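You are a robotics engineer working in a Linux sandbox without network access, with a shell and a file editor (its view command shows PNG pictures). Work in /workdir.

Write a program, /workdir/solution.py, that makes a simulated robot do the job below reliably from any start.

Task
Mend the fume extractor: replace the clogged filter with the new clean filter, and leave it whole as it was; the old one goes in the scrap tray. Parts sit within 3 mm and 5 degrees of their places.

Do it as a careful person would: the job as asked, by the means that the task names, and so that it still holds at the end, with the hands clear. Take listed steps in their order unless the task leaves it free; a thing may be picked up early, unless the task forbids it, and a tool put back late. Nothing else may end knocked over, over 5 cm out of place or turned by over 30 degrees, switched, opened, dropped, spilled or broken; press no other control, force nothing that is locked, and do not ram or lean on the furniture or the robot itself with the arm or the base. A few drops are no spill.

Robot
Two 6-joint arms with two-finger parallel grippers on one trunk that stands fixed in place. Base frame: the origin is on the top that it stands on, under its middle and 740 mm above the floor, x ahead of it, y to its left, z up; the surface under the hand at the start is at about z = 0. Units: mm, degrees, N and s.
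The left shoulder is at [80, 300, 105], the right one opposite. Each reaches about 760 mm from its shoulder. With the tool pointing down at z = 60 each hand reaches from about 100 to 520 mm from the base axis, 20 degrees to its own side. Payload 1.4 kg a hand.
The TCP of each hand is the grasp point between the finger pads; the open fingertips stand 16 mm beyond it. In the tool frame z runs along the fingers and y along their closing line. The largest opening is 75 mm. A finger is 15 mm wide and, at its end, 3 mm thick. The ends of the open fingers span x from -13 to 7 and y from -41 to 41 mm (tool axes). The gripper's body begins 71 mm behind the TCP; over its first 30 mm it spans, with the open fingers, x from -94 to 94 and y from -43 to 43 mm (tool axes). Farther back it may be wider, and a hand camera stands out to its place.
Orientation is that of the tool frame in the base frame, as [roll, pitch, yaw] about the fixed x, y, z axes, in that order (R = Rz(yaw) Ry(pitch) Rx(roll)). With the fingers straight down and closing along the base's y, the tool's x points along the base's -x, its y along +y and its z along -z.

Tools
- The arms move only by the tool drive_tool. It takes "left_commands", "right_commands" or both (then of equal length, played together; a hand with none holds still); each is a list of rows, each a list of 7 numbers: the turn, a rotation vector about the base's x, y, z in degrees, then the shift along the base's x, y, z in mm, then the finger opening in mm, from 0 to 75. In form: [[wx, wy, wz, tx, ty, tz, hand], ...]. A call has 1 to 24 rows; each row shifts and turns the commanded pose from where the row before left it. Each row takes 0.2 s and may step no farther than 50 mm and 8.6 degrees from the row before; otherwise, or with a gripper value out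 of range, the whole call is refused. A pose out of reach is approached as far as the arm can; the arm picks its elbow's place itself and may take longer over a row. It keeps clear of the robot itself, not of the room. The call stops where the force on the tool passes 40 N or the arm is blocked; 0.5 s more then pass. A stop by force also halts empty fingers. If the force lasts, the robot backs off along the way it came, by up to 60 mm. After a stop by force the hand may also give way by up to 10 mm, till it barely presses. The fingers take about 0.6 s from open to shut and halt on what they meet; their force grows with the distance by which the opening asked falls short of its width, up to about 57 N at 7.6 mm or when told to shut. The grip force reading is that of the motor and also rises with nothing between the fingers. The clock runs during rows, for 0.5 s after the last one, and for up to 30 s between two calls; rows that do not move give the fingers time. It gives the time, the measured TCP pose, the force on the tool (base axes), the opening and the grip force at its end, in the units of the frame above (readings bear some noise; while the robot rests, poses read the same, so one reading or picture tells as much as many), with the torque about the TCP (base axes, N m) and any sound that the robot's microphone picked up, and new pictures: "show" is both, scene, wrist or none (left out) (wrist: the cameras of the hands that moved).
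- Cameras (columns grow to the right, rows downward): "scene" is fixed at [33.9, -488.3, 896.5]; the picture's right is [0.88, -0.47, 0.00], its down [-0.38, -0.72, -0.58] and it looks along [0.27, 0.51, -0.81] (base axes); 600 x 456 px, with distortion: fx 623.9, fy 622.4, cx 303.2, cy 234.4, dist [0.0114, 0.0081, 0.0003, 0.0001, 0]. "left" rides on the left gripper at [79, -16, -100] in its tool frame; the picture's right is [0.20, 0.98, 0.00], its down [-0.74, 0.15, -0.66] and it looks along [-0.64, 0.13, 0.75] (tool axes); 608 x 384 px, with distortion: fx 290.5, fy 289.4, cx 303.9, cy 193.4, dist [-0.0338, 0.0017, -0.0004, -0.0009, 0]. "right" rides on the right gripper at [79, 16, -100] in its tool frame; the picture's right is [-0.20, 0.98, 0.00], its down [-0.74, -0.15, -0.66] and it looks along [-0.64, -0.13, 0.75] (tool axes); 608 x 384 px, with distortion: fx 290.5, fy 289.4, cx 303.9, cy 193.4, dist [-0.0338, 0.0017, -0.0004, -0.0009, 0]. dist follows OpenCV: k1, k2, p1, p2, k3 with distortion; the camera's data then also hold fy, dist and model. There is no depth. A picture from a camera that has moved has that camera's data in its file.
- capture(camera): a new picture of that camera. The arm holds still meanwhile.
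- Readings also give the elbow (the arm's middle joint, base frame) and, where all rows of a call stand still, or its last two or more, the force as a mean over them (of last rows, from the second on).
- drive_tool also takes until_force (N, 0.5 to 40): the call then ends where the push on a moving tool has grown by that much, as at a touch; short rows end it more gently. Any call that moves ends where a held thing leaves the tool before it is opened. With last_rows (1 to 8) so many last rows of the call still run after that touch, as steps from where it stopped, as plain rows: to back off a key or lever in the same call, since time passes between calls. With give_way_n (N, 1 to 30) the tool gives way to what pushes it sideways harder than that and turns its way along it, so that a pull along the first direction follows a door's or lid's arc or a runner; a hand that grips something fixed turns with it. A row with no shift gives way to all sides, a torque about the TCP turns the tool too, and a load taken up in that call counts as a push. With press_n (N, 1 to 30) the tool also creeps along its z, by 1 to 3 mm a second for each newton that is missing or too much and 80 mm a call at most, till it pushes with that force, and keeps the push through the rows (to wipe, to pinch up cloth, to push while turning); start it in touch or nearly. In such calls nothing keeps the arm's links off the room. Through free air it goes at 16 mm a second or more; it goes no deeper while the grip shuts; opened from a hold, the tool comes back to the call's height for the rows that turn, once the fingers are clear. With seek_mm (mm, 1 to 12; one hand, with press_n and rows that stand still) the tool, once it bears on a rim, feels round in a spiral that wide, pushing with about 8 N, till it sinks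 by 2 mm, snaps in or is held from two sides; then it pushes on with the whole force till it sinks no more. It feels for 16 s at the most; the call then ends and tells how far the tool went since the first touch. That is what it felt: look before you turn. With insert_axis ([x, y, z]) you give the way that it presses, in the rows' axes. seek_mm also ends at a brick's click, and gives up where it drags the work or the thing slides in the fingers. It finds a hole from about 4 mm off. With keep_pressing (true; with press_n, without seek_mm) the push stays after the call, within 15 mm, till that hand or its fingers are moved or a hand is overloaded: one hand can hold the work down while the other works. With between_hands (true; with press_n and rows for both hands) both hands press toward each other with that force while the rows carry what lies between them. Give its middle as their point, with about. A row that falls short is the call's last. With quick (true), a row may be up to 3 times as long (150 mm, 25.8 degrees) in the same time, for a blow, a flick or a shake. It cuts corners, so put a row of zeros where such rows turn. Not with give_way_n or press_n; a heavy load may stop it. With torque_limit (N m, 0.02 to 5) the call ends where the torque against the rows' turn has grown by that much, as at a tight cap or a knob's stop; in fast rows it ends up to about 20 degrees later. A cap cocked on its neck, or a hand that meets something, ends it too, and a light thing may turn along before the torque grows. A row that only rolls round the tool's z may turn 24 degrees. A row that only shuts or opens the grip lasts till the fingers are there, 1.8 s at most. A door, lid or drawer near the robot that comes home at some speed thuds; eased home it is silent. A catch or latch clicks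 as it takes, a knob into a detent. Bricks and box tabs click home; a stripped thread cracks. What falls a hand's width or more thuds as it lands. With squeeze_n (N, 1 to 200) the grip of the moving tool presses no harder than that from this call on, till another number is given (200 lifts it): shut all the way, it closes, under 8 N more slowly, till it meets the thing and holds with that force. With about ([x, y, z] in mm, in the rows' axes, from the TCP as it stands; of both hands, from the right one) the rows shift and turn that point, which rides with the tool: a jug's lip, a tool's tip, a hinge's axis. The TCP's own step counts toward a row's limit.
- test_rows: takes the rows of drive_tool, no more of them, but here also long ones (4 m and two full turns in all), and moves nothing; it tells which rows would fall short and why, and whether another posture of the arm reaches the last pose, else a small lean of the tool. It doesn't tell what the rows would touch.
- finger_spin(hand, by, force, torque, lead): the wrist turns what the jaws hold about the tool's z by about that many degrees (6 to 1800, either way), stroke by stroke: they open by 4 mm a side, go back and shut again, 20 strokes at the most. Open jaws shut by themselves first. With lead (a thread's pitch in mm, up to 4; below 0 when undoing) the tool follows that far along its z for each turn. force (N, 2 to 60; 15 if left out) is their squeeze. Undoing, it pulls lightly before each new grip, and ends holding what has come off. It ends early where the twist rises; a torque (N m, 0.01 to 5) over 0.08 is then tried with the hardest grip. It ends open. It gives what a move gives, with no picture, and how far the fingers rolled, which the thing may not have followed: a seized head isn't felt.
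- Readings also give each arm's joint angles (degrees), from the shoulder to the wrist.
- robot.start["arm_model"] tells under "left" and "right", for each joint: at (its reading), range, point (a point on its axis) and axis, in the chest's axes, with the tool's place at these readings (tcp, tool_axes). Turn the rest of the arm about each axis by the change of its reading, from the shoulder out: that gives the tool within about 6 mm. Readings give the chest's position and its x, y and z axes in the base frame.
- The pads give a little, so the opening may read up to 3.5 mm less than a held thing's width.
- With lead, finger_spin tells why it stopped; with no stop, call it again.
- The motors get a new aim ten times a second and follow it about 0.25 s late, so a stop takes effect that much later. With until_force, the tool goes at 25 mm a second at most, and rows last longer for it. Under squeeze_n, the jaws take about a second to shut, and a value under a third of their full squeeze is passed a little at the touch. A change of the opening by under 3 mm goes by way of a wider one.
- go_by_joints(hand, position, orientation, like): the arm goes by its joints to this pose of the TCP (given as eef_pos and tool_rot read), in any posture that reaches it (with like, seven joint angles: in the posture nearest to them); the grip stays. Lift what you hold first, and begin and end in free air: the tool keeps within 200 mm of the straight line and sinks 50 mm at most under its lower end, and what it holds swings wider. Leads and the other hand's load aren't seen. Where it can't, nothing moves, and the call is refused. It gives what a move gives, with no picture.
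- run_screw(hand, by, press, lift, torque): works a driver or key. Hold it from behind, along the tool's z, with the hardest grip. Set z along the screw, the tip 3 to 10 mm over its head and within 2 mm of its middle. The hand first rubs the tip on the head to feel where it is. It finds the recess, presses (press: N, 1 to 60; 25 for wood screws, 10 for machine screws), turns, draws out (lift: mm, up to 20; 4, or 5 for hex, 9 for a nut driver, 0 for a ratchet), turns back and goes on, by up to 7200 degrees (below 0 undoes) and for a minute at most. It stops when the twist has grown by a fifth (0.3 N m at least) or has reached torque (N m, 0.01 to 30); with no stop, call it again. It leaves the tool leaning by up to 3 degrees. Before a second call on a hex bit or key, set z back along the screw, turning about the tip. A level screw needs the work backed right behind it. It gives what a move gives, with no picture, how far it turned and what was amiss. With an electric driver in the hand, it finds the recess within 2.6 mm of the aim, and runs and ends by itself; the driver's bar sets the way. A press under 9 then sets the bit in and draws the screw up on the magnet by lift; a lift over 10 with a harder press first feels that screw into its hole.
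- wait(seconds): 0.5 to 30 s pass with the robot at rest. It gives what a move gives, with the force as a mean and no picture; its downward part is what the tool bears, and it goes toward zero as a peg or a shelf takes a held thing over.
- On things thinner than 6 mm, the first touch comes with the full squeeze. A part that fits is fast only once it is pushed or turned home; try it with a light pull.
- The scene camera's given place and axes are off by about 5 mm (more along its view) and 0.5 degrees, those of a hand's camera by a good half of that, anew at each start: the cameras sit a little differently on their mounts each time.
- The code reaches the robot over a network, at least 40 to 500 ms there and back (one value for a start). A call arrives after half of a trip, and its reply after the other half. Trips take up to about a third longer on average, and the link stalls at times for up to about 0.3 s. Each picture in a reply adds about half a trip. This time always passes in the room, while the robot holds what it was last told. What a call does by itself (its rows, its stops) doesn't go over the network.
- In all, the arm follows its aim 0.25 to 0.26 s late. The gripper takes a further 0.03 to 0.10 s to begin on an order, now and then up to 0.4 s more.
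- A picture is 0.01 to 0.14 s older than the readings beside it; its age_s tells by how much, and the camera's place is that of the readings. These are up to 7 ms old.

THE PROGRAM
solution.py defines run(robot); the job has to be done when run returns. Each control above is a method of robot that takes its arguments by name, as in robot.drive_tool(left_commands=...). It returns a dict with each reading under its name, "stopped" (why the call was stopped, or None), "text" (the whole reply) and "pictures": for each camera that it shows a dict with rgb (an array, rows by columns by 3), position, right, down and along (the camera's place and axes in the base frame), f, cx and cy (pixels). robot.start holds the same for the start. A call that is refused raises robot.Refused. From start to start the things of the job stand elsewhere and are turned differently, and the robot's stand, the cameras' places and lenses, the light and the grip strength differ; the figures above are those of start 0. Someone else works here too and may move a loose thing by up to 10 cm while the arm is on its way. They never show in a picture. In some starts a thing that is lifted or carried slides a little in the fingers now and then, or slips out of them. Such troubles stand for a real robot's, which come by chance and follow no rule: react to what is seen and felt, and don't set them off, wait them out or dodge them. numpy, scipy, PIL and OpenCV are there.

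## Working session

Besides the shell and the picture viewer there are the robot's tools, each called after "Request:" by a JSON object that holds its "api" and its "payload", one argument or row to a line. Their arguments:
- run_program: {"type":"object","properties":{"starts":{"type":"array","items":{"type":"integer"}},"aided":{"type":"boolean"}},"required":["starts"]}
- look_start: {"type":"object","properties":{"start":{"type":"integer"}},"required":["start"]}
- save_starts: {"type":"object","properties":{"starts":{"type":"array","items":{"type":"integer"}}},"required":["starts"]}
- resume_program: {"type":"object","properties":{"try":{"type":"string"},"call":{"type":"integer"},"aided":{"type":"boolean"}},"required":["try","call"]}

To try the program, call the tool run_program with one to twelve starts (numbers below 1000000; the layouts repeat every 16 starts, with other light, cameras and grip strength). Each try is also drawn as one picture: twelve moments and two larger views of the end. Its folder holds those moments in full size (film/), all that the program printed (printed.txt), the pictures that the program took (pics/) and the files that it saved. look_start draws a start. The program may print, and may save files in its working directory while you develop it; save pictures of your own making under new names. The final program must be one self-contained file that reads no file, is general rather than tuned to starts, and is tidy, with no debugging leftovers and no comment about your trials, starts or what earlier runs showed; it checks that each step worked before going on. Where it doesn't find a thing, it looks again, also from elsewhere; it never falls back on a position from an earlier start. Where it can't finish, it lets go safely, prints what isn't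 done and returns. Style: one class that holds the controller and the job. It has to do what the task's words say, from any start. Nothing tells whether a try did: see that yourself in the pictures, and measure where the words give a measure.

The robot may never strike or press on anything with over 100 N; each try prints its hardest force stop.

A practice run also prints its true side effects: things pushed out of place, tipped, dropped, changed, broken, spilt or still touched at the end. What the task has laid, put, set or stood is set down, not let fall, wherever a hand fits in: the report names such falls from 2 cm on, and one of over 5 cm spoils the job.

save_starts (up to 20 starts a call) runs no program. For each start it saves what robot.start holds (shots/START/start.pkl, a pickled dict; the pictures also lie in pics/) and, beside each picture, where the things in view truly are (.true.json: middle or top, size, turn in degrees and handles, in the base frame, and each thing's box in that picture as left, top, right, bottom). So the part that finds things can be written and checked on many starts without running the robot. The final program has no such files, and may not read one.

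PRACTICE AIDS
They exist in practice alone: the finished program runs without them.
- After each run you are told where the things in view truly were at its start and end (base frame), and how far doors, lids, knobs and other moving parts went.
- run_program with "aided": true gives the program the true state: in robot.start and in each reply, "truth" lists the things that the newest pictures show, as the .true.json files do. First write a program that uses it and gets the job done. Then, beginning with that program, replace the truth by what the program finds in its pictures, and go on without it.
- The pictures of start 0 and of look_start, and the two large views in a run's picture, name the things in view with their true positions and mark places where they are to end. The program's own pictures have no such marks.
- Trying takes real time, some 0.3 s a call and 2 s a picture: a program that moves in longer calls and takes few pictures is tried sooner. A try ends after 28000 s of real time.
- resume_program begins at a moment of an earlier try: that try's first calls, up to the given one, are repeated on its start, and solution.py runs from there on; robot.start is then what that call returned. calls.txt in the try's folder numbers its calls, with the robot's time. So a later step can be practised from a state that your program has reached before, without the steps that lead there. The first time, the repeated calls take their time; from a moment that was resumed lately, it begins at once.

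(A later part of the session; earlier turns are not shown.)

View /workdir/v/z.png

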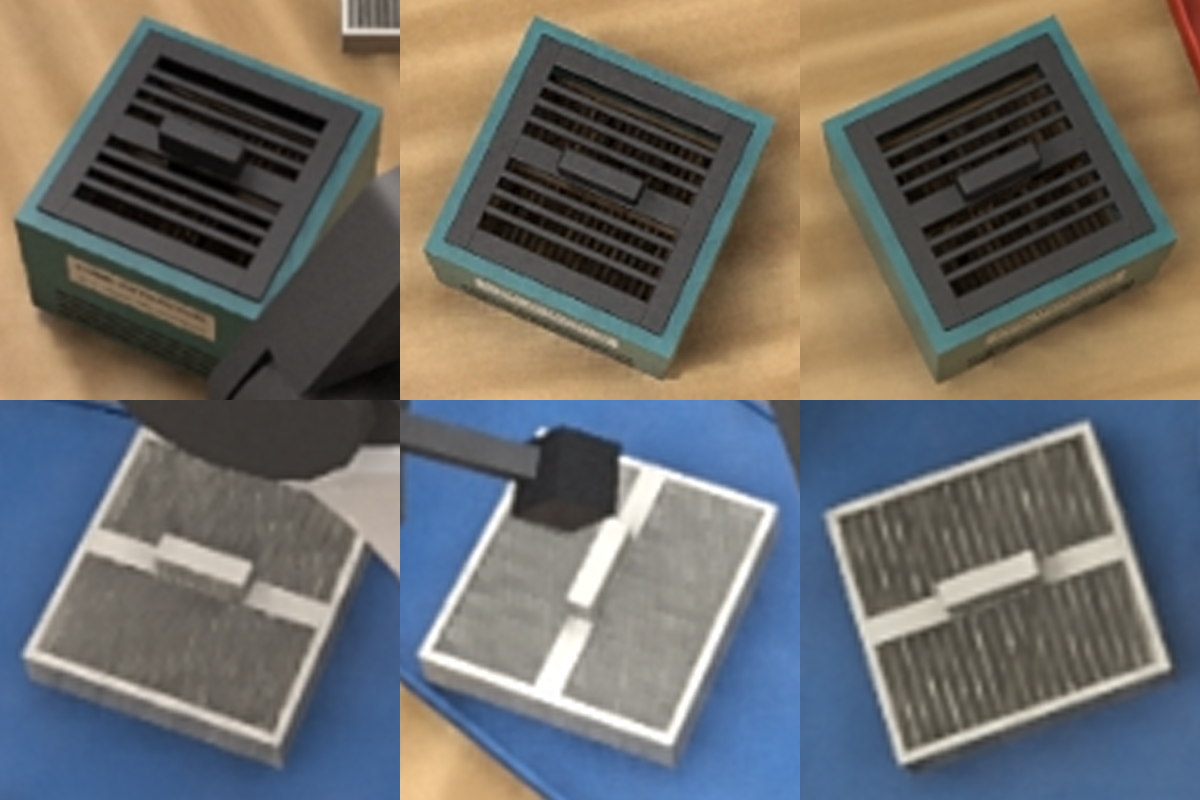

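View /workdir/v/leaf.png

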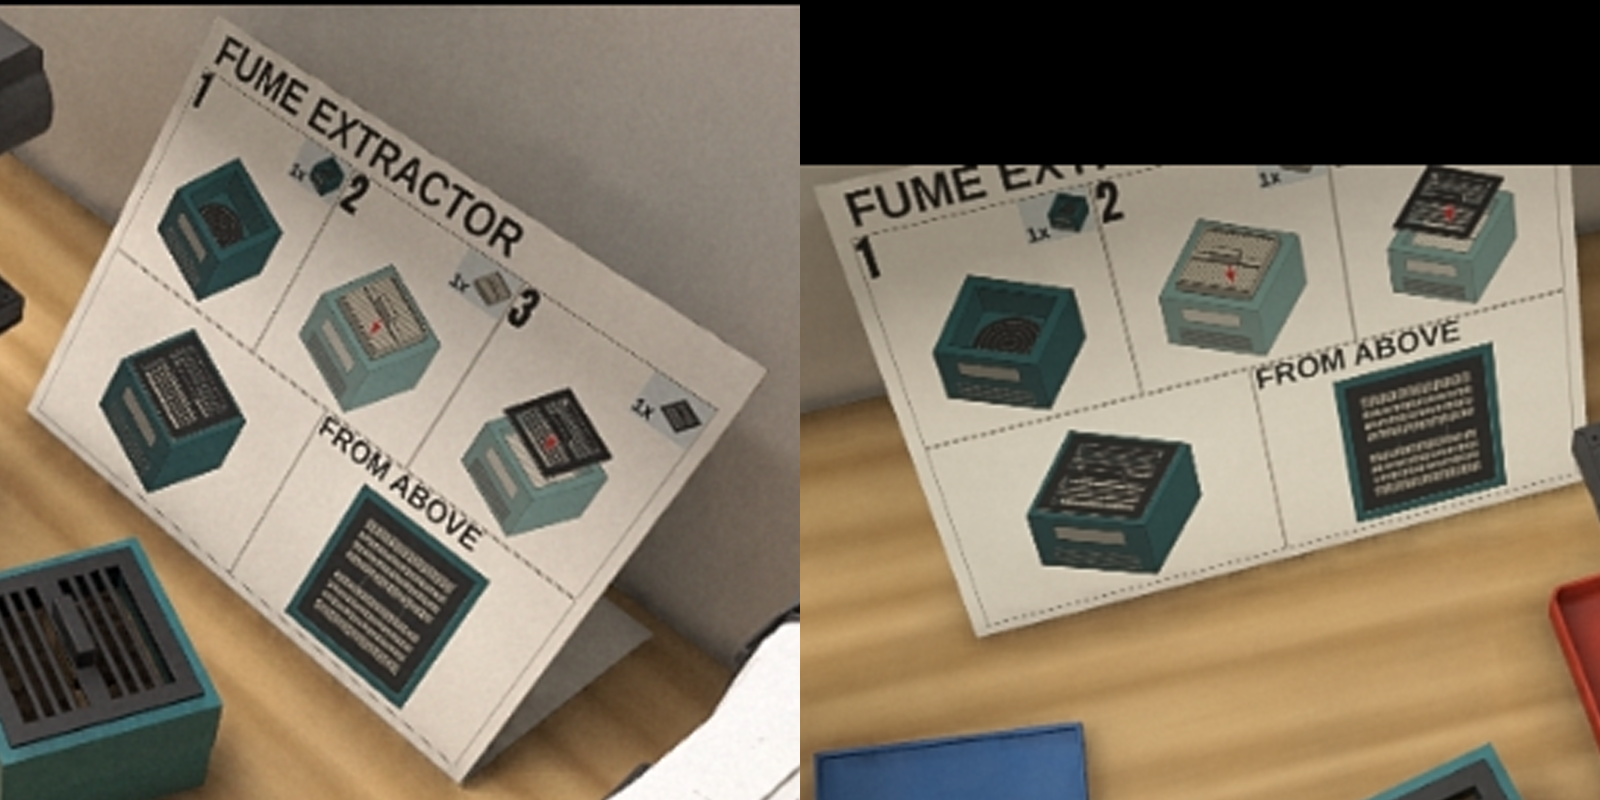

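```bash
cd /workdir; cat > solution.py <<'EOF'
import numpy as np, pickle, time
from scipy.spatial.transform import Rotation as Rot
LOG=[]
def down(yaw):
    c,s=np.cos(np.radians(yaw)),np.sin(np.radians(yaw))
    x=np.array([-c,-s,0]);z=np.array([0,0,-1.]);return np.array([x,np.cross(z,x),z]).T
class A:
    def __init__(s,robot,h):
        s.r=robot;s.h=h;s.last=robot.start;s.p,s.R=s.read();s.g=75
    def read(s):
        return np.array(s.last[s.h+'_eef_pos']),Rot.from_euler('xyz',s.last[s.h+'_tool_rot'],degrees=True).as_matrix()
    def go(s,tag,p=None,R=None,g=None,step=30,show='wrist',still=2,**kw):
        p=s.p if p is None else np.array(p,float);R=s.R if R is None else R;g=s.g if g is None else g
        w=Rot.from_matrix(R@s.R.T).as_rotvec(degrees=True);d=p-s.p
        n=int(max(1,np.ceil(np.linalg.norm(w)/8),np.ceil(np.linalg.norm(d)/step)))
        rows=[list(w/n)+list(d/n)+[g]]*n+[[0]*6+[g]]*still
        if show: kw['show']=show
        s.last=s.r.drive_tool(**{s.h+'_commands':[[float(v) for v in r] for r in rows]},**kw)
        s.p,s.R,s.g=p,R,g
        q,Q=s.read()
        print(tag,'t',s.last['time_s'],'cmd',p.round(1),'err',(q-p).round(1),Rot.from_matrix(Q@R.T).as_rotvec(degrees=True).round(1),'F',s.last[s.h+'_wrist_force'],s.last[s.h+'_opening'],s.last[s.h+'_grasp_force'],s.last['stopped'])
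        LOG.append((tag,s.h,p,R,s.last))
def run(robot):
    T={t['name']:t for t in robot.start['truth']}
    e=T['fume extractor'];c=np.array(e['centre'][:2]);yaw=e['yaw']
    L=A(robot,'left')
    try:
        L.go('up',L.p+[0,0,100])
        print(L.last['text']); print(L.last.keys())
        L.go('look',[*c,230],down(yaw),show='both')
        L.go('zero',show=None)
        L.go('zero',show=None)
        L.go('h190',[*c,190])
        L.go('h160',[*c,160],g=40)
        for d in ([1,0,0],[1,0,0],[1,0,0],[2,0,0],[-1,0,0],[-1,0,0],[-1,0,0],[-2,0,0],[-5,0,0],[5,0,0],[0,2,0],[0,2,0],[0,2,0],[0,-2,0],[0,-2,0],[0,-2,0],[0,0,3],[0,0,3],[0,0,3],[0,0,3],[0,0,-12]):
            L.go('d%s'%d,L.p+d)
        for w in ([2,0,0],[2,0,0],[-2,0,0],[-2,0,0],[-2,0,0],[2,0,0],[0,2,0],[0,2,0],[0,-2,0],[0,-2,0],[0,-2,0],[0,2,0],[0,0,2],[0,0,2],[0,0,-2],[0,0,-2],[0,0,-2],[0,0,2]):
            L.go('w%s'%w,R=Rot.from_rotvec(w,degrees=True).as_matrix()@L.R)
        L.go('shut',g=0,still=4)
        L.go('open',g=40,still=4)
        print(L.last['text'])
    finally:
        pickle.dump(LOG,open('log.pkl','wb'))
EOF
```

```text
(no output)
```

Request:
{"api": "run_program", "payload": {
  "starts": [0],
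  "aided": true
}}

```text
start 0: the program ran to its end; ended at 68 s after 47 calls; force stops 0; side effects: fx grille is still touched; picture: runs/002_start0/film.png
truly, at the start (base frame, mm): fume extractor middle [255.0, -29.0, 46.0], turned -53.0 degrees; clean filter middle [452.0, 73.0, 17.0], turned -29.0 degrees; intake grille middle [255.0, -29.0, 100.0], turned -53.0 degrees; clogged filter middle [255.0, -29.0, 67.0], turned -53.0 degrees; scrap top [387.0, -239.0, 4.0], turned -96.0 degrees; blue parts board middle [359.0, 285.0, 5.0], turned -98.0 degrees; scrap tray middle [387.0, -239.0, 14.0], turned -96.0 degrees; orange t-shirt middle [514.0, -559.0, 39.0], its own corners (two of the hem, then the upper outer ends) [[490.0, -499.0, 5.0], [537.0, -550.0, 5.0], [504.0, -667.0, 5.0], [475.0, -584.0, 5.0]], the middle of its top edge [493.0, -575.0, 81.0], 17% lying open; washing basket middle [422.0, -578.0, 43.0], turned -90.0 degrees; green t-shirt middle [307.0, -588.0, 39.0], its own corners (two of the hem, then the upper outer ends) [[388.0, -593.0, 6.0], [312.0, -611.0, 5.0], [291.0, -490.0, 5.0], [368.0, -661.0, 7.0]], the middle of its top edge [215.0, -535.0, 6.0], 17% lying open; blue plug middle [319.0, 590.0, 6.0], turned 90.0 degrees; red plug middle [277.0, 602.0, 6.0], turned 90.0 degrees; extractor leaflet middle [638.0, -12.0, 133.0], turned -89.0 degrees; white plug middle [151.0, 619.0, 6.0], turned 90.0 degrees
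truly, at the end (base frame, mm): fume extractor middle [255.0, -29.0, 46.0], turned -53.0 degrees; clean filter middle [452.0, 73.0, 17.0], turned -29.0 degrees; intake grille middle [255.0, -29.0, 100.0], turned -53.0 degrees; clogged filter middle [255.0, -29.0, 67.0], turned -53.0 degrees; scrap top [387.0, -239.0, 4.0], turned -96.0 degrees; scrap tray middle [387.0, -239.0, 14.0], turned -96.0 degrees; orange t-shirt middle [514.0, -559.0, 39.0], its own corners (two of the hem, then the upper outer ends) [[490.0, -499.0, 5.0], [537.0, -550.0, 5.0], [504.0, -667.0, 5.0], [475.0, -584.0, 5.0]], the middle of its top edge [493.0, -575.0, 81.0], 17% lying open; blue parts board middle [359.0, 285.0, 5.0], turned -98.0 degrees; washing basket middle [422.0, -578.0, 43.0], turned -90.0 degrees; green t-shirt middle [307.0, -588.0, 39.0], its own corners (two of the hem, then the upper outer ends) [[388.0, -593.0, 6.0], [312.0, -611.0, 5.0], [291.0, -490.0, 5.0], [368.0, -661.0, 7.0]], the middle of its top edge [215.0, -535.0, 6.0], 17% lying open; extractor leaflet middle [638.0, -12.0, 133.0], turned -89.0 degrees
0.] err [ 14.4  47.6 -48.3] [-6.   0.9  8.5] F [-0.8, 1.3, 13.3] 41.0 4.9 None
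w[0, 2, 0] t 48.3 cmd [255. -29. 160.] err [ 15.6  48.1 -48.5] [-4.9  0.1  8.8] F [-1.0, 0.3, 14.0] 41.0 5.2 None
w[0, 2, 0] t 49.7 cmd [255. -29. 160.] err [ 16.4  48.3 -49.1] [-4.4 -0.   9.1] F [-0.4, -0.2, 11.5] 40.8 4.4 None
w[0, -2, 0] t 51.1 cmd [255. -29. 160.] err [ 14.9  47.4 -49. ] [-5.   1.2  9. ] F [0.8, -1.7, 15.0] 40.5 4.1 None
w[0, -2, 0] t 52.4 cmd [255. -29. 160.] err [ 14.5  47.4 -48.6] [-5.6  1.8  9. ] F [0.7, -1.2, 15.3] 40.5 3.9 None
w[0, -2, 0] t 53.8 cmd [255. -29. 160.] err [ 14.3  47.6 -47.8] [-5.7  1.4  9. ] F [0.8, -0.3, 15.3] 40.5 3.9 None
w[0, 2, 0] t 55.2 cmd [255. -29. 160.] err [ 15.3  48.1 -48.3] [-5.2  0.2  9.1] F [-1.8, 0.9, 13.3] 40.5 2.8 None
w[0, 0, 2] t 56.6 cmd [255. -29. 160.] err [ 15.3  48.3 -48.3] [-5.2  0.3  7.8] F [-0.6, -0.8, 14.8] 40.5 2.8 None
w[0, 0, 2] t 58.0 cmd [255. -29. 160.] err [ 15.1  49.2 -48.3] [-5.1  0.4  7.6] F [0.4, -0.8, 14.0] 40.8 4.1 None
w[0, 0, -2] t 59.3 cmd [255. -29. 160.] err [ 14.8  49.  -48.3] [-5.1  0.5  9.4] F [-1.3, 0.6, 14.2] 40.8 4.2 None
w[0, 0, -2] t 60.7 cmd [255. -29. 160.] err [ 14.5  48.1 -48.3] [-5.2  0.7  9.8] F [-0.9, -0.3, 13.8] 40.5 3.6 None
w[0, 0, -2] t 62.1 cmd [255. -29. 160.] err [ 14.5  47.6 -48.4] [-5.5  0.8  9.9] F [-0.6, -1.2, 15.4] 40.2 1.8 None
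w[0, 0, 2] t 63.5 cmd [255. -29. 160.] err [ 15.6  47.9 -48.5] [-5.5  0.6  8.3] F [-0.4, 0.6, 14.1] 40.2 1.9 None
shut t 65.7 cmd [255. -29. 160.] err [ 21.7  53.3 -47.5] [-4.1 -1.3  8.5] F [-0.6, 0.0, 15.0] 0.0 40.4 None
open t 67.8 cmd [255. -29. 160.] err [ 15.4  45.9 -46.8] [-5.1 -0.7  8.8] F [-1.2, -3.3, 16.0] 39.8 0.0 None
time_s: 67.8
left_eef_pos: [270.4, 16.9, 113.2]
left_tool_rot: [-177.1, 4.3, 135.9]
left_wrist_force: [-1.2, -3.3, 16.0]
left_mean force: [-1.14, -2.68, 15.57]
left_ft_torque: [0.3, -0.14, 0.0]
left_opening: 39.8
left_grasp_force: 0.0
left_joint angles: [51.4, 23.3, 0.0, 78.5, 73.5, 87.6, 7.3]
left_elbow: [138.0, 203.1, 347.0]
right_eef_pos: [394.8, -296.4, 126.8]
right_tool_rot: [179.8, -1.5, -179.9]
right_wrist_force: [-0.7, 0.9, -0.4]
right_mean force: [0.08, 0.08, -0.05]
right_ft_torque: [0.0, 0.03, -0.02]
right_opening: 75.0
right_grasp_force: 0.2
right_joint angles: [0.5, 25.6, 0.0, 73.1, 82.9, 89.7, 0.3]
right_elbow: [194.1, -299.0, 342.9]
left joints allow a turn about the tool's z of: [130.0, -110.0]
chest position: [-0.1, -0.0, 105.0]
chest axes: [[1.0, 0.0, 0.0001], [0.0, 1.0, 0.0], [-0.0001, 0.0, 1.0]]
```

```bash
cd /workdir; ls runs/002_start0 runs/002_start0/film; head -c 5000 runs/002_start0/printed.txt; head -20 runs/002_start0/calls.txt | cut -c1-300
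```

```text
runs/002_start0:
calls.txt
film
film.png
log.pkl
pics
printed.txt
solution.py

runs/002_start0/film:
00_0s.png
01_4s.png
02_10s.png
03_21s.png
04_26s.png
05_32s.png
06_37s.png
07_43s.png
08_48s.png
09_59s.png
10_66s.png
11_68s.png
up t 1.0 cmd [397.2 297.2 225.5] err [ -0.2  -0.7 -74.8] [ 0.  -0.4  0. ] F [-1.8, -0.5, -0.4] 75.0 0.1 None
time_s: 1.0
left_eef_pos: [397.0, 296.5, 150.7]
left_tool_rot: [-179.8, -0.4, -180.0]
left_wrist_force: [-1.8, -0.5, -0.4]
left_ft_torque: [-0.02, 0.0, 0.02]
left_opening: 75.0
left_grasp_force: 0.1
left_joint angles: [0.4, 25.9, 0.0, 67.0, 87.6, 89.8, 0.4]
left_elbow: [195.0, 299.0, 343.0]
left hand out of reach, approached as far as the arm can: row 2 (row 2: joint 4 at its end (1 is at the shoulder); short by 26.0 mm and 0.0 degrees)
right_eef_pos: [394.8, -296.3, 126.8]
right_tool_rot: [179.7, -1.5, -179.9]
right_wrist_force: [0.2, -0.4, -0.1]
right_ft_torque: [-0.02, -0.04, -0.01]
right_opening: 75.0
right_grasp_force: 0.1
right_joint angles: [0.5, 25.6, 0.0, 73.1, 82.9, 89.7, 0.3]
right_elbow: [194.1, -299.0, 342.9]
left joints allow a turn about the tool's z of: [120.0, -120.0]
chest position: [-0.1, -0.0, 105.0]
chest axes: [[1.0, 0.0, 0.0], [0.0, 1.0, 0.0], [0.0, 0.0, 1.0]]
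dict_keys(['stopped', 'text', 'time_s', 'left_eef_pos', 'left_tool_rot', 'left_wrist_force', 'left_ft_torque', 'left_opening', 'left_grasp_force', 'left_joint angles', 'left_elbow', 'left hand out of reach, approached as far as the arm can', 'right_eef_pos', 'right_tool_rot', 'right_wrist_force', 'right_ft_torque', 'right_opening', 'right_grasp_force', 'right_joint angles', 'right_elbow', "left joints allow a turn about the tool's z of", 'chest position', 'chest axes', 'truth', 'pictures'])
look t 4.0 cmd [255. -29. 230.] err [ 22.6  56.2 -79.3] [-0.7 -0.1  8.8] F [0.0, 1.9, -0.5] 75.0 0.2 None
zero t 5.5 cmd [255. -29. 230.] err [ 22.6  56.  -79.3] [-0.7 -0.1  8.8] F [-0.8, 1.8, -1.0] 75.0 0.0 None
zero t 6.8 cmd [255. -29. 230.] err [ 22.6  56.  -79.3] [-0.7 -0.1  8.8] F [-1.4, 0.3, 0.3] 75.0 0.1 None
h190 t 8.3 cmd [255. -29. 190.] err [ 22.2  55.6 -75.3] [-0.9 -0.1  8.8] F [2.7, -0.5, 4.7] 75.0 0.0 None
h160 t 9.6 cmd [255. -29. 160.] err [ 14.7  47.5 -48.2] [-4.7  0.2  8.7] F [0.9, -2.4, 17.0] 41.5 9.6 None
d[1, 0, 0] t 11.0 cmd [256. -29. 160.] err [ 13.8  47.6 -48.3] [-5.   0.2  8.7] F [-0.7, -0.8, 16.5] 41.5 9.5 None
d[1, 0, 0] t 12.4 cmd [257. -29. 160.] err [ 12.9  47.7 -48.4] [-5.1  0.3  8.7] F [-2.3, 0.0, 14.0] 41.5 9.2 None
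d[1, 0, 0] t 13.8 cmd [258. -29. 160.] err [ 12.   47.7 -48.4] [-5.   0.5  8.7] F [-1.7, -0.2, 14.0] 41.5 9.0 None
d[2, 0, 0] t 15.2 cmd [260. -29. 160.] err [ 10.2  47.7 -48.5] [-5.   0.8  8.7] F [-1.8, 0.2, 14.1] 41.5 8.4 None
d[-1, 0, 0] t 16.5 cmd [259. -29. 160.] err [ 11.3  47.9 -48.2] [-5.   0.8  8.7] F [-1.5, 0.7, 13.2] 41.5 7.9 None
d[-1, 0, 0] t 17.9 cmd [258. -29. 160.] err [ 12.2  47.8 -48.2] [-5.   0.8  8.7] F [-1.2, 0.5, 14.5] 41.2 8.1 None
d[-1, 0, 0] t 19.3 cmd [257. -29. 160.] err [ 13.1  47.8 -48.1] [-5.   0.8  8.7] F [-0.7, -1.0, 13.9] 41.2 7.7 None
d[-2, 0, 0] t 20.7 cmd [255. -29. 160.] err [ 14.9  47.7 -48. ] [-5.1  0.7  8.7] F [1.5, -1.1, 15.3] 41.2 7.4 None
d[-5, 0, 0] t 22.1 cmd [250. -29. 160.] err [ 18.2  46.9 -47.9] [-5.8  0.1  8.4] F [1.3, -0.8, 15.5] 41.2 7.2 None
d[5, 0, 0] t 23.4 cmd [255. -29. 160.] err [ 14.8  47.7 -48.3] [-5.6  0.3  8.7] F [-0.8, 0.5, 14.5] 41.2 7.8 None
d[0, 2, 0] t 24.8 cmd [255. -27. 160.] err [ 15.1  46.  -48.3] [-5.6  0.3  8.7] F [-1.1, -0.8, 15.6] 41.2 7.3 None
d[0, 2, 0] t 26.2 cmd [255. -25. 160.] err [ 15.1  44.1 -48.2] [-5.7  0.2  8.7] F [0.0, -2.9, 14.6] 41.2 7.0 None
d[0, 2, 0] t 27.6 cmd [255. -23. 160.] err [ 15.1  42.3 -48.2] [-6.1  0.1  8.7] F [-0.2, -2.6, 14.1] 41.2 6.4 None
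d[0, -2, 0] t 29.0 cmd [255. -25. 160.] err [ 15.   44.2 -48.3] [-6.   0.2  8.7] F [-1.5, -0.5, 13.2] 41.0 6.3 None
d[0, -2, 0] t 30.4 cmd [255. -27. 160.] err [ 15.   46.  -48.3] [-5.7  0.3  8.7] F [-1.2, 0.9, 14.0] 41.0 6.3 None
d[0, -2, 0] t 31.7 cmd [255. -29. 160.] err [ 14.6  47.8 -48.3] [-5.4  0.6  8.7] F [-0.2, 1.5, 12.7] 41.0 5.9 None
d[0, 0, 3] t 33.1 cmd [255. -29. 163.] err [ 14.8  47.9 -51.2] [-5.4  0.6  8.7] F [-1.3, 1.8, 11.7] 41.0 6.3 None
d[0, 0, 3] t 34.5 cmd [255. -29. 166.] err [ 15.   48.1 -54. ] [-5.3  0.6  8.7] F [-1.0, 1.2, 10.9] 41.0 6.1 None
d[0, 0, 3] t 35.9 cmd [255. -29. 169.] err [ 15.   48.  -56.8] [-5.   0.8  8.7] F [-1.5, 1.3, 9.0] 41.0 5.9 None
d[0, 0, 3] t 37.3 cmd [255. -29. 172.] err [ 15.   47.6 -59.6] [-4.6  1.   8.7] F [-1.1, 0.5, 8.5] 41.0 5.7 None
d[0, 0, -12] t 38.6 cmd [255. -29. 160.] err [ 15.2  47.7 -48.1] [-5.1  0.7  8.7] F [1.1, -2.8, 16.5] 41.0 5.6 None
w[2, 0, 0] t 40.0 cmd [255. -29. 160.] err [ 14.5  47.2 -48. ] [-6.3  0.6  8.6] F [-0.7, 0.2, 14.6] 41.0 5.5 None
w[2, 0, 0] t 41.4 cmd [255. -29. 160.] err [ 14.8  47.  -47.7] [-6.5  0.4  8.7] F [-1.2, 0.6, 14.0] 41.0 6.1 None
w[-2, 0, 0] t 42.8 cmd [255. -29. 160.] err [ 15.1  47.7 -47.7] [-5.2  0.4  8.8] F [-0.5, -0.9, 15.8] 41.0 5.4 None
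w[-2, 0, 0] t 44.2 cmd [255. -29. 160.] err [ 15.2  48.2 -48. ] [-4.9  0.5  8.7] F [0.0, -0.9, 16.3] 41.0 5.5 None
w[-2, 0, 0] t 45.5 cmd [255. -29. 160.] err [ 15.3  48.3 -48.4] [-4.7  0.6  8.7] F [-0.6, -1.2, 15.01 1.0 s drive_tool
2 4.0 s drive_tool
3 5.5 s drive_tool
4 6.8 s drive_tool
5 8.3 s drive_tool
6 9.6 s drive_tool
7 11.0 s drive_tool
8 12.4 s drive_tool
9 13.8 s drive_tool
10 15.2 s drive_tool
11 16.5 s drive_tool
12 17.9 s drive_tool
13 19.3 s drive_tool
14 20.7 s drive_tool
15 22.1 s drive_tool
16 23.4 s drive_tool
17 24.8 s drive_tool
18 26.2 s drive_tool
19 27.6 s drive_tool
20 29.0 s drive_tool
```

View /workdir/runs/002_start0/film.png

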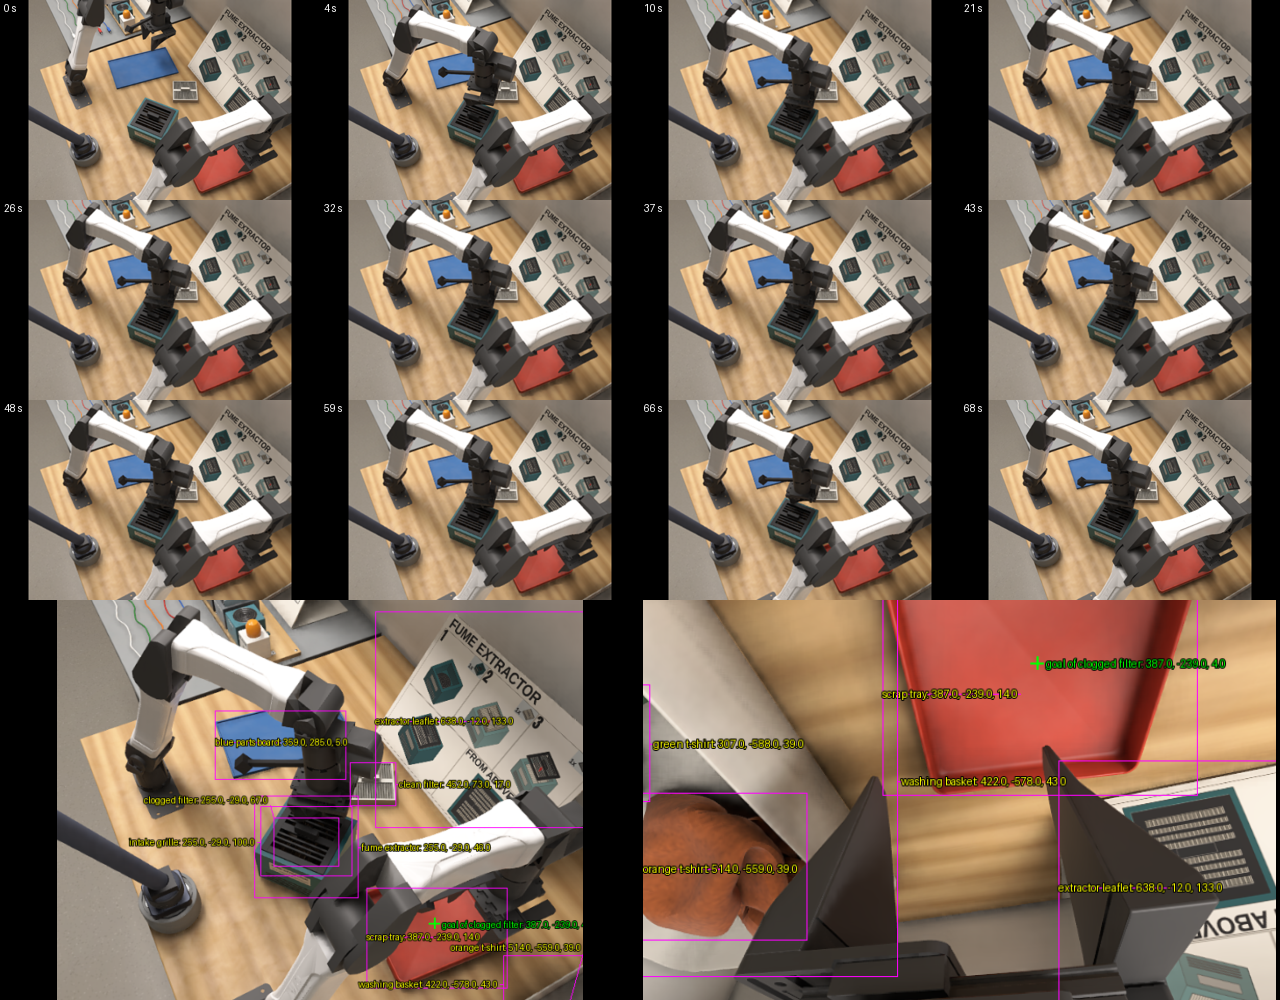

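```bash
cd /workdir; cat > kin.py <<'EOF'
import numpy as np, pickle
from scipy.spatial.transform import Rotation as Rot
def down(yaw):
    c,s=np.cos(np.radians(yaw)),np.sin(np.radians(yaw))
    x=np.array([-c,-s,0]);z=np.array([0,0,-1.]);return np.array([x,np.cross(z,x),z]).T
class Kin:
    def __init__(s,start,h):
        m=start['arm_model'][h];i=[0,1,3,4,5,6]
        s.at=np.array(m['at'])[i];s.rng=np.array(m['range'])[i];o=np.array(start['chest position'])
        s.pt=np.array(m['point'])[i]+o;s.ax=np.array(m['axis'])[i];s.ax/=np.linalg.norm(s.ax,axis=1)[:,None]
        s.tcp=np.array(m['tcp'])+o;s.R0=Rot.from_matrix(np.array(m['tool_axes']).T).as_matrix()
    def fk(s,q):
        R=np.eye(3);t=np.zeros(3);A=[];P=[]
        for k in range(6):
            A.append(R@s.ax[k]);P.append(R@s.pt[k]+t)
            r=Rot.from_rotvec(s.ax[k]*(q[k]-s.at[k]),degrees=True).as_matrix()
            t=t+R@(s.pt[k]-r@s.pt[k]);R=R@r
        p=R@s.tcp+t;A=np.array(A);P=np.array(P)
        return p,R@s.R0,np.vstack([np.cross(A,p-P).T,A.T]),P
    def ik(s,p,R,q=None):
        q=(s.at if q is None else q).copy()
        for _ in range(40):
            a,B,J,_=s.fk(q);e=np.r_[p-a,Rot.from_matrix(R@B.T).as_rotvec()]
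            d=np.degrees(np.linalg.solve(J,e));q+=d*min(1,20/np.abs(d).max())
            if np.abs(d).max()<1e-3:return q
        return None
EOF
python3 -c "
from kin import *
np.set_printoptions(suppress=True,precision=1,linewidth=150)
s=pickle.load(open('shots/0/start.pkl','rb'))
K=Kin(s,'left')
for r in range(120,600,40):
    out=[]
    for z in (25,75,105,130,150,170,200):
        q=K.ik(np.array([60+r,300,z]),down(0))
        out.append(None if q is None else q[3].round(1))
    print(r,np.array(out,float), K.ik(np.array([60+r,300,105]),down(0)))
L=pickle.load(open('runs/002_start0/log.pkl','rb'))
for l in L[:6]:
    q=np.array(l[4]['left_joint angles'])[[0,1,3,4,5,6]]
    print(K.fk(q)[0],l[4]['left_eef_pos'],q,[x for x in l[4]['text'].split('\n') if 'reach' in x])
"
```

```text
120 [56.1 69.1 76.1 81.7 86.  90.3 96.6] [  0.  -24.2 128.1  76.1  90.    0. ]
160 [53.  65.7 72.8 78.5 83.  87.4 94.1] [  0.  -14.8 122.   72.8  90.    0. ]
200 [52.  64.2 71.1 76.9 81.4 85.9 92.8] [  0.   -5.9 114.7  71.1  90.    0. ]
240 [52.5 64.1 70.9 76.6 81.1 85.8 92.9] [  0.    2.8 106.3  70.9  90.    0. ]
280 [54.3 65.3 72.  77.7 82.3 87.1 94.6] [ 0.  11.5 96.5 72.  90.   0. ]
320 [57.3 68.  74.6 80.3 85.1 90.1 98.5] [ 0.  20.4 85.  74.6 90.   0. ]
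360 [ 61.6  72.1  78.9  85.   90.3  96.2 108.1] [ 0.  30.  71.1 78.9 90.   0. ]
400 [ 67.7  78.5  86.1  93.6 101.9   nan   nan] [ 0.  41.7 52.2 86.1 90.   0. ]
440 [76.9 91.2  nan  nan  nan  nan  nan] None
480 [nan nan nan nan nan nan nan] None
520 [nan nan nan nan nan nan nan] None
560 [nan nan nan nan nan nan nan] None
[396.8 296.8 150.2] [397.0, 296.5, 150.7] [ 0.4 25.9 67.  87.6 89.8  0.4] ['left hand out of reach, approached as far as the arm can: row 2 (row 2: joint 4 at its end (1 is at the shoulder); short by 26.0 mm and 0.0 degrees)']
[277.5  27.1 150.4] [277.6, 27.2, 150.7] [50.5 27.9 63.8 87.7 89.7  6.3] ['left hand out of reach, approached as far as the arm can: row 11 (row 11: joint 4 at its end (1 is at the shoulder); short by 31.0 mm and 4.0 degrees)']
[277.5  27.1 150.4] [277.6, 27.0, 150.7] [50.5 27.9 63.8 87.7 89.7  6.3] []
[277.5  27.1 150.4] [277.6, 27.0, 150.7] [50.5 27.9 63.8 87.7 89.7  6.3] []
[276.9  26.3 114.8] [277.2, 26.6, 114.7] [50.6 26.5 74.  78.7 89.6  6.4] []
[269.6  18.3 112.3] [269.7, 18.5, 111.8] [51.1 23.7 78.3 74.1 87.1  6.9] []
```

```bash
cd /workdir; ls runs/002_start0/pics | head -20; cat > u.py <<'EOF'
import cv2,numpy as np
def sheet(ims,name,cols=2,scale=1.0):
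    ims=[cv2.imread(i) if isinstance(i,str) else i for i in ims]
    H=max(i.shape[0] for i in ims);W=max(i.shape[1] for i in ims)
    rows=(len(ims)+cols-1)//cols
    S=np.zeros((rows*H,cols*W,3),np.uint8)
    for k,i in enumerate(ims):
        S[k//cols*H:k//cols*H+i.shape[0],k%cols*W:k%cols*W+i.shape[1]]=i
    if scale!=1:S=cv2.resize(S,None,fx=scale,fy=scale,interpolation=cv2.INTER_AREA if scale<1 else cv2.INTER_CUBIC)
    cv2.imwrite('/workdir/v/'+name+'.png',S)
EOF
python3 -c "
from u import *
import pickle
L=pickle.load(open('runs/002_start0/log.pkl','rb'))
sheet([L[i][4]['pictures']['left']['rgb'][...,::-1] for i in (1,4,5,-2)],'a')
"
```

```text
000_left.json
000_left.png
000_right.json
000_right.png
000_scene.json
000_scene.png
001_left.json
001_left.png
002_left.json
002_left.png
002_scene.json
002_scene.png
005_left.json
005_left.png
006_left.json
006_left.png
008_left.json
008_left.png
009_left.json
009_left.png
```

View /workdir/v/a.png

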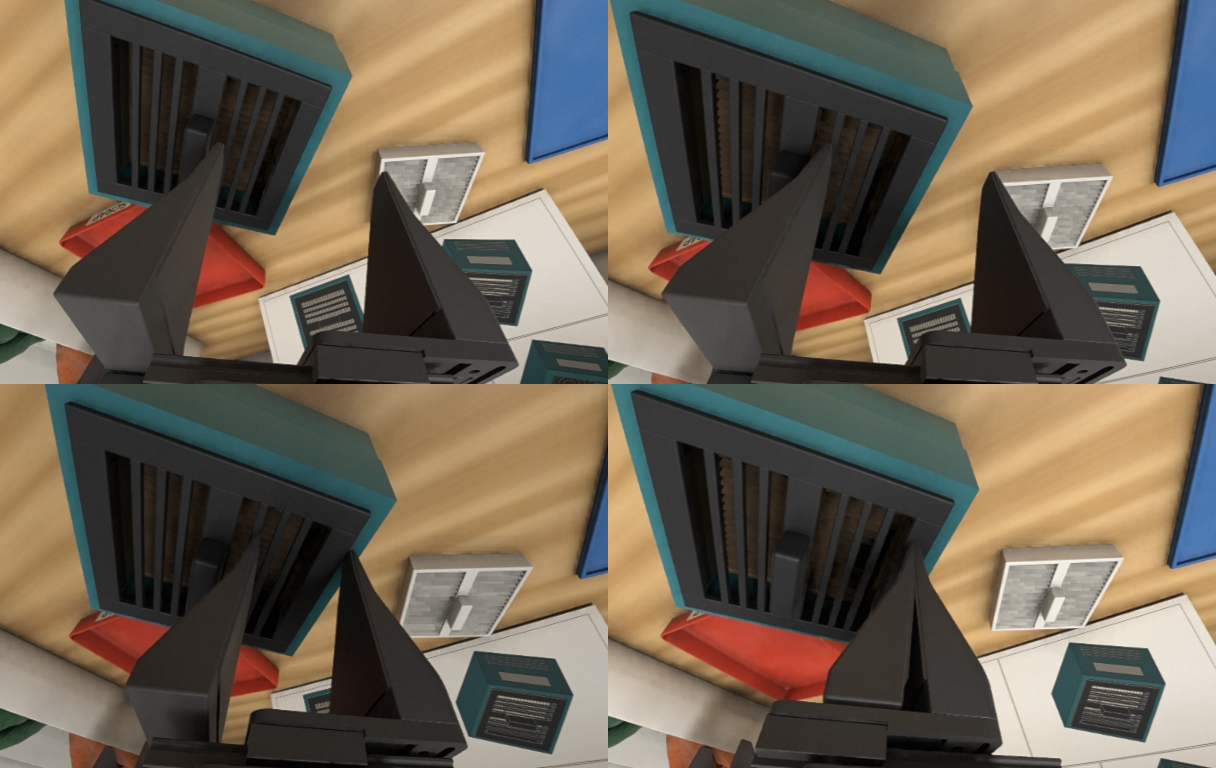

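```bash
cd /workdir; cat > vis0.py <<'EOF'
import numpy as np, cv2
from scipy.spatial.transform import Rotation as Rot
def pose(p,R=None,yaw=0):
    T=np.eye(4);T[:3,3]=p;T[:3,:3]=Rot.from_euler('z',yaw,degrees=True).as_matrix() if R is None else R;return T
def ap(T,P):return P@T[:3,:3].T+T[:3,3]
class View:
    def __init__(s,p):
        s.rgb=p['rgb'];s.T=pose(p['position'],Rot.from_matrix(np.array([p['right'],p['down'],p['along']]).T).as_matrix())
        s.f=np.array([p['f'],p.get('fy',p['f'])]);s.c=np.array([p['cx'],p['cy']]);s.d=np.array(p.get('dist',np.zeros(5)))
        s.L=cv2.GaussianBlur(np.log(s.rgb.astype(np.float32)+20),(0,0),0.7)
    def proj(s,P):
        z=np.maximum(P[...,2],1);x=P[...,0]/z;y=P[...,1]/z;r=np.minimum(x*x+y*y,3);k1,k2,p1,p2,k3=s.d
        g=1+r*(k1+r*(k2+r*k3))
        return np.stack([x*g+2*p1*x*y+p2*(r+2*x*x),y*g+p1*(r+2*y*y)+2*p2*x*y],-1)*s.f+s.c
    def at(s,im,uv):
        return cv2.remap(im,uv[...,0].astype(np.float32),uv[...,1].astype(np.float32),cv2.INTER_LINEAR)
    def rect(s,C,z,h=80,k=5,axis=2):
        g=np.arange(-h,h,1/k)+0.5/k;X,Y=np.meshgrid(g,-g)
        P=np.stack([X,Y,np.full_like(X,z)],-1) if axis==2 else np.stack([np.full_like(X,z),X,Y],-1) if axis==0 else np.stack([X,np.full_like(X,z),Y],-1)
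        return s.at(s.rgb,s.proj(ap(C,P)))
def sq(a,b,z):
    c=[(-a,-b,z),(a,-b,z),(a,b,z),(-a,b,z)];return [(c[i],c[(i+1)%4]) for i in range(4)]
def vert(a,b,z0,z1):return [((x,y,z0),(x,y,z1)) for x in(-a,a) for y in(-b,b)]
def samples(E,step=4):
    P=[];D=[];I=[]
    for i,(a,b) in enumerate(E):
        a,b=np.array(a,float),np.array(b,float);l=np.linalg.norm(b-a);n=max(2,int(l/step))
        t=np.linspace(2/l,1-2/l,n);P.append(a+t[:,None]*(b-a));D.append(np.tile((b-a)/l,(n,1)));I+= [i]*n
    return np.vstack(P),np.vstack(D),np.array(I)
def hidden(P,eye,boxes):
    h=np.zeros(len(P),bool);d=eye-P;d/=np.linalg.norm(d,axis=1)[:,None];d[np.abs(d)<1e-9]=1e-9
    for lo,hi in boxes:
        a=(np.array(lo)+.15-P)/d;b=(np.array(hi)-.15-P)/d
        h|=np.maximum(np.minimum(a,b).max(1),0)<np.maximum(a,b).min(1)
    return h
def fit(v,C,E,boxes,widths=(20,20,12,8,5,3,3),dark=False):
    P0,D0,I0=samples(E)
    for w in widths:
        ok=~hidden(P0,np.linalg.inv(C)[:3,3],boxes);P=ap(C,P0[ok]);D=D0[ok]@C[:3,:3].T;I=I0[ok]
        u=v.proj(P);t=v.proj(P+D)-u;t/=np.linalg.norm(t,axis=1)[:,None];n=t[:,::-1]*[1,-1]
        s=np.arange(-w,w+.1,.5);uv=u[:,None]+s[None,:,None]*n[:,None]
        pr=sum(v.at(v.L,uv+k*t[:,None]) for k in(-2,-1,0,1,2))/5
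        g=np.linalg.norm(pr[:,2:]-pr[:,:-2],axis=2);sc=np.minimum(g,.15+.1*g)*np.exp(-.5*(s[1:-1]/w)**2)
        pk=np.zeros_like(g,bool);pk[:,1:-1]=(g[:,1:-1]>=g[:,2:])&(g[:,1:-1]>g[:,:-2]);sc*=pk
        j=sc.argmax(1).clip(1,g.shape[1]-2);r=np.arange(len(j));a,b,c=g[r,j-1],g[r,j],g[r,j+1]
        o=s[1:-1][j]+.25*(a-c)/np.minimum(a-2*b+c,-1e-9)
        ins=(u>3).all(1)&(u[:,0]<v.rgb.shape[1]-4)&(u[:,1]<v.rgb.shape[0]-4)&(sc.max(1)>.025)
        c0=C[:3,3];J=np.stack([((v.proj(P+e)-u)*n).sum(1) for e in np.eye(3)],1);J=np.hstack([J,np.cross(P-c0,J)])
        x=np.zeros(6)
        for _ in range(10):
            e=o-J@x;W=ins/(1+(e/(w/5))**2)**2
            x=np.linalg.solve((J.T*W)@J+np.diag([.01]*3+[100]*3),(J.T*W)@o)
        C=pose(c0+x[:3],Rot.from_rotvec(x[3:]).as_matrix()@C[:3,:3])
    return C,(u,n,o,ins,I,e)
def draw(v,C,E,boxes,k=2):
    im=cv2.resize(v.rgb[...,::-1],None,fx=k,fy=k,interpolation=cv2.INTER_CUBIC)
    P,_,_=samples(E,2);P=P[~hidden(P,np.linalg.inv(C)[:3,3],boxes)]
    for u in v.proj(ap(C,P)):cv2.circle(im,tuple(((u+.5)*k-.5).round().astype(int)),0,(0,0,255),-1)
    return im
EXT=(sq(68,68,92)+sq(68,68,0)+vert(68,68,0,92),[((-68,-68,0),(68,68,92))])
CLOSED=(EXT[0]+sq(60,60,96),EXT[1]+[((-60,-60,92),(60,60,96))])
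EOF
cat > t1.py <<'EOF'
from vis0 import *;from u import *;import pickle
np.set_printoptions(suppress=True,precision=1,linewidth=150)
L=pickle.load(open('runs/002_start0/log.pkl','rb'))
O=pose([255,-29,0],yaw=-53);ims=[]
for i in (1,4,5,len(L)-2):
    v=View(L[i][4]['pictures']['left']);C0=np.linalg.inv(v.T)@O
    C,inf=fit(v,C0,*CLOSED)
    Tt=O@np.linalg.inv(C)
    print(Tt[:3,3]-v.T[:3,3],Rot.from_matrix(Tt[:3,:3]@v.T[:3,:3].T).as_rotvec(degrees=True),np.mean(np.abs(inf[5][inf[3]])<1))
    if i in(1,4):ims+=[draw(v,C,*CLOSED)[:600,:760],cv2.resize(v.rect(C,96,h=75,k=4)[...,::-1],None,fx=1,fy=1)]
sheet(ims,'a')
EOF
python3 t1.py
```

```text
[ 1.8 -2.5  4. ] [2.2 1.1 1. ] 0.7676767676767676
[-0.6  1.5  0.2] [0.9 0.3 0.6] 0.8556701030927835
[-2.2  1.2  1.8] [0.7 0.5 0.6] 0.7938144329896907
[-12.9  -0.1   1. ] [ 0.8 -4.1  2.6] 0.6931818181818182
```

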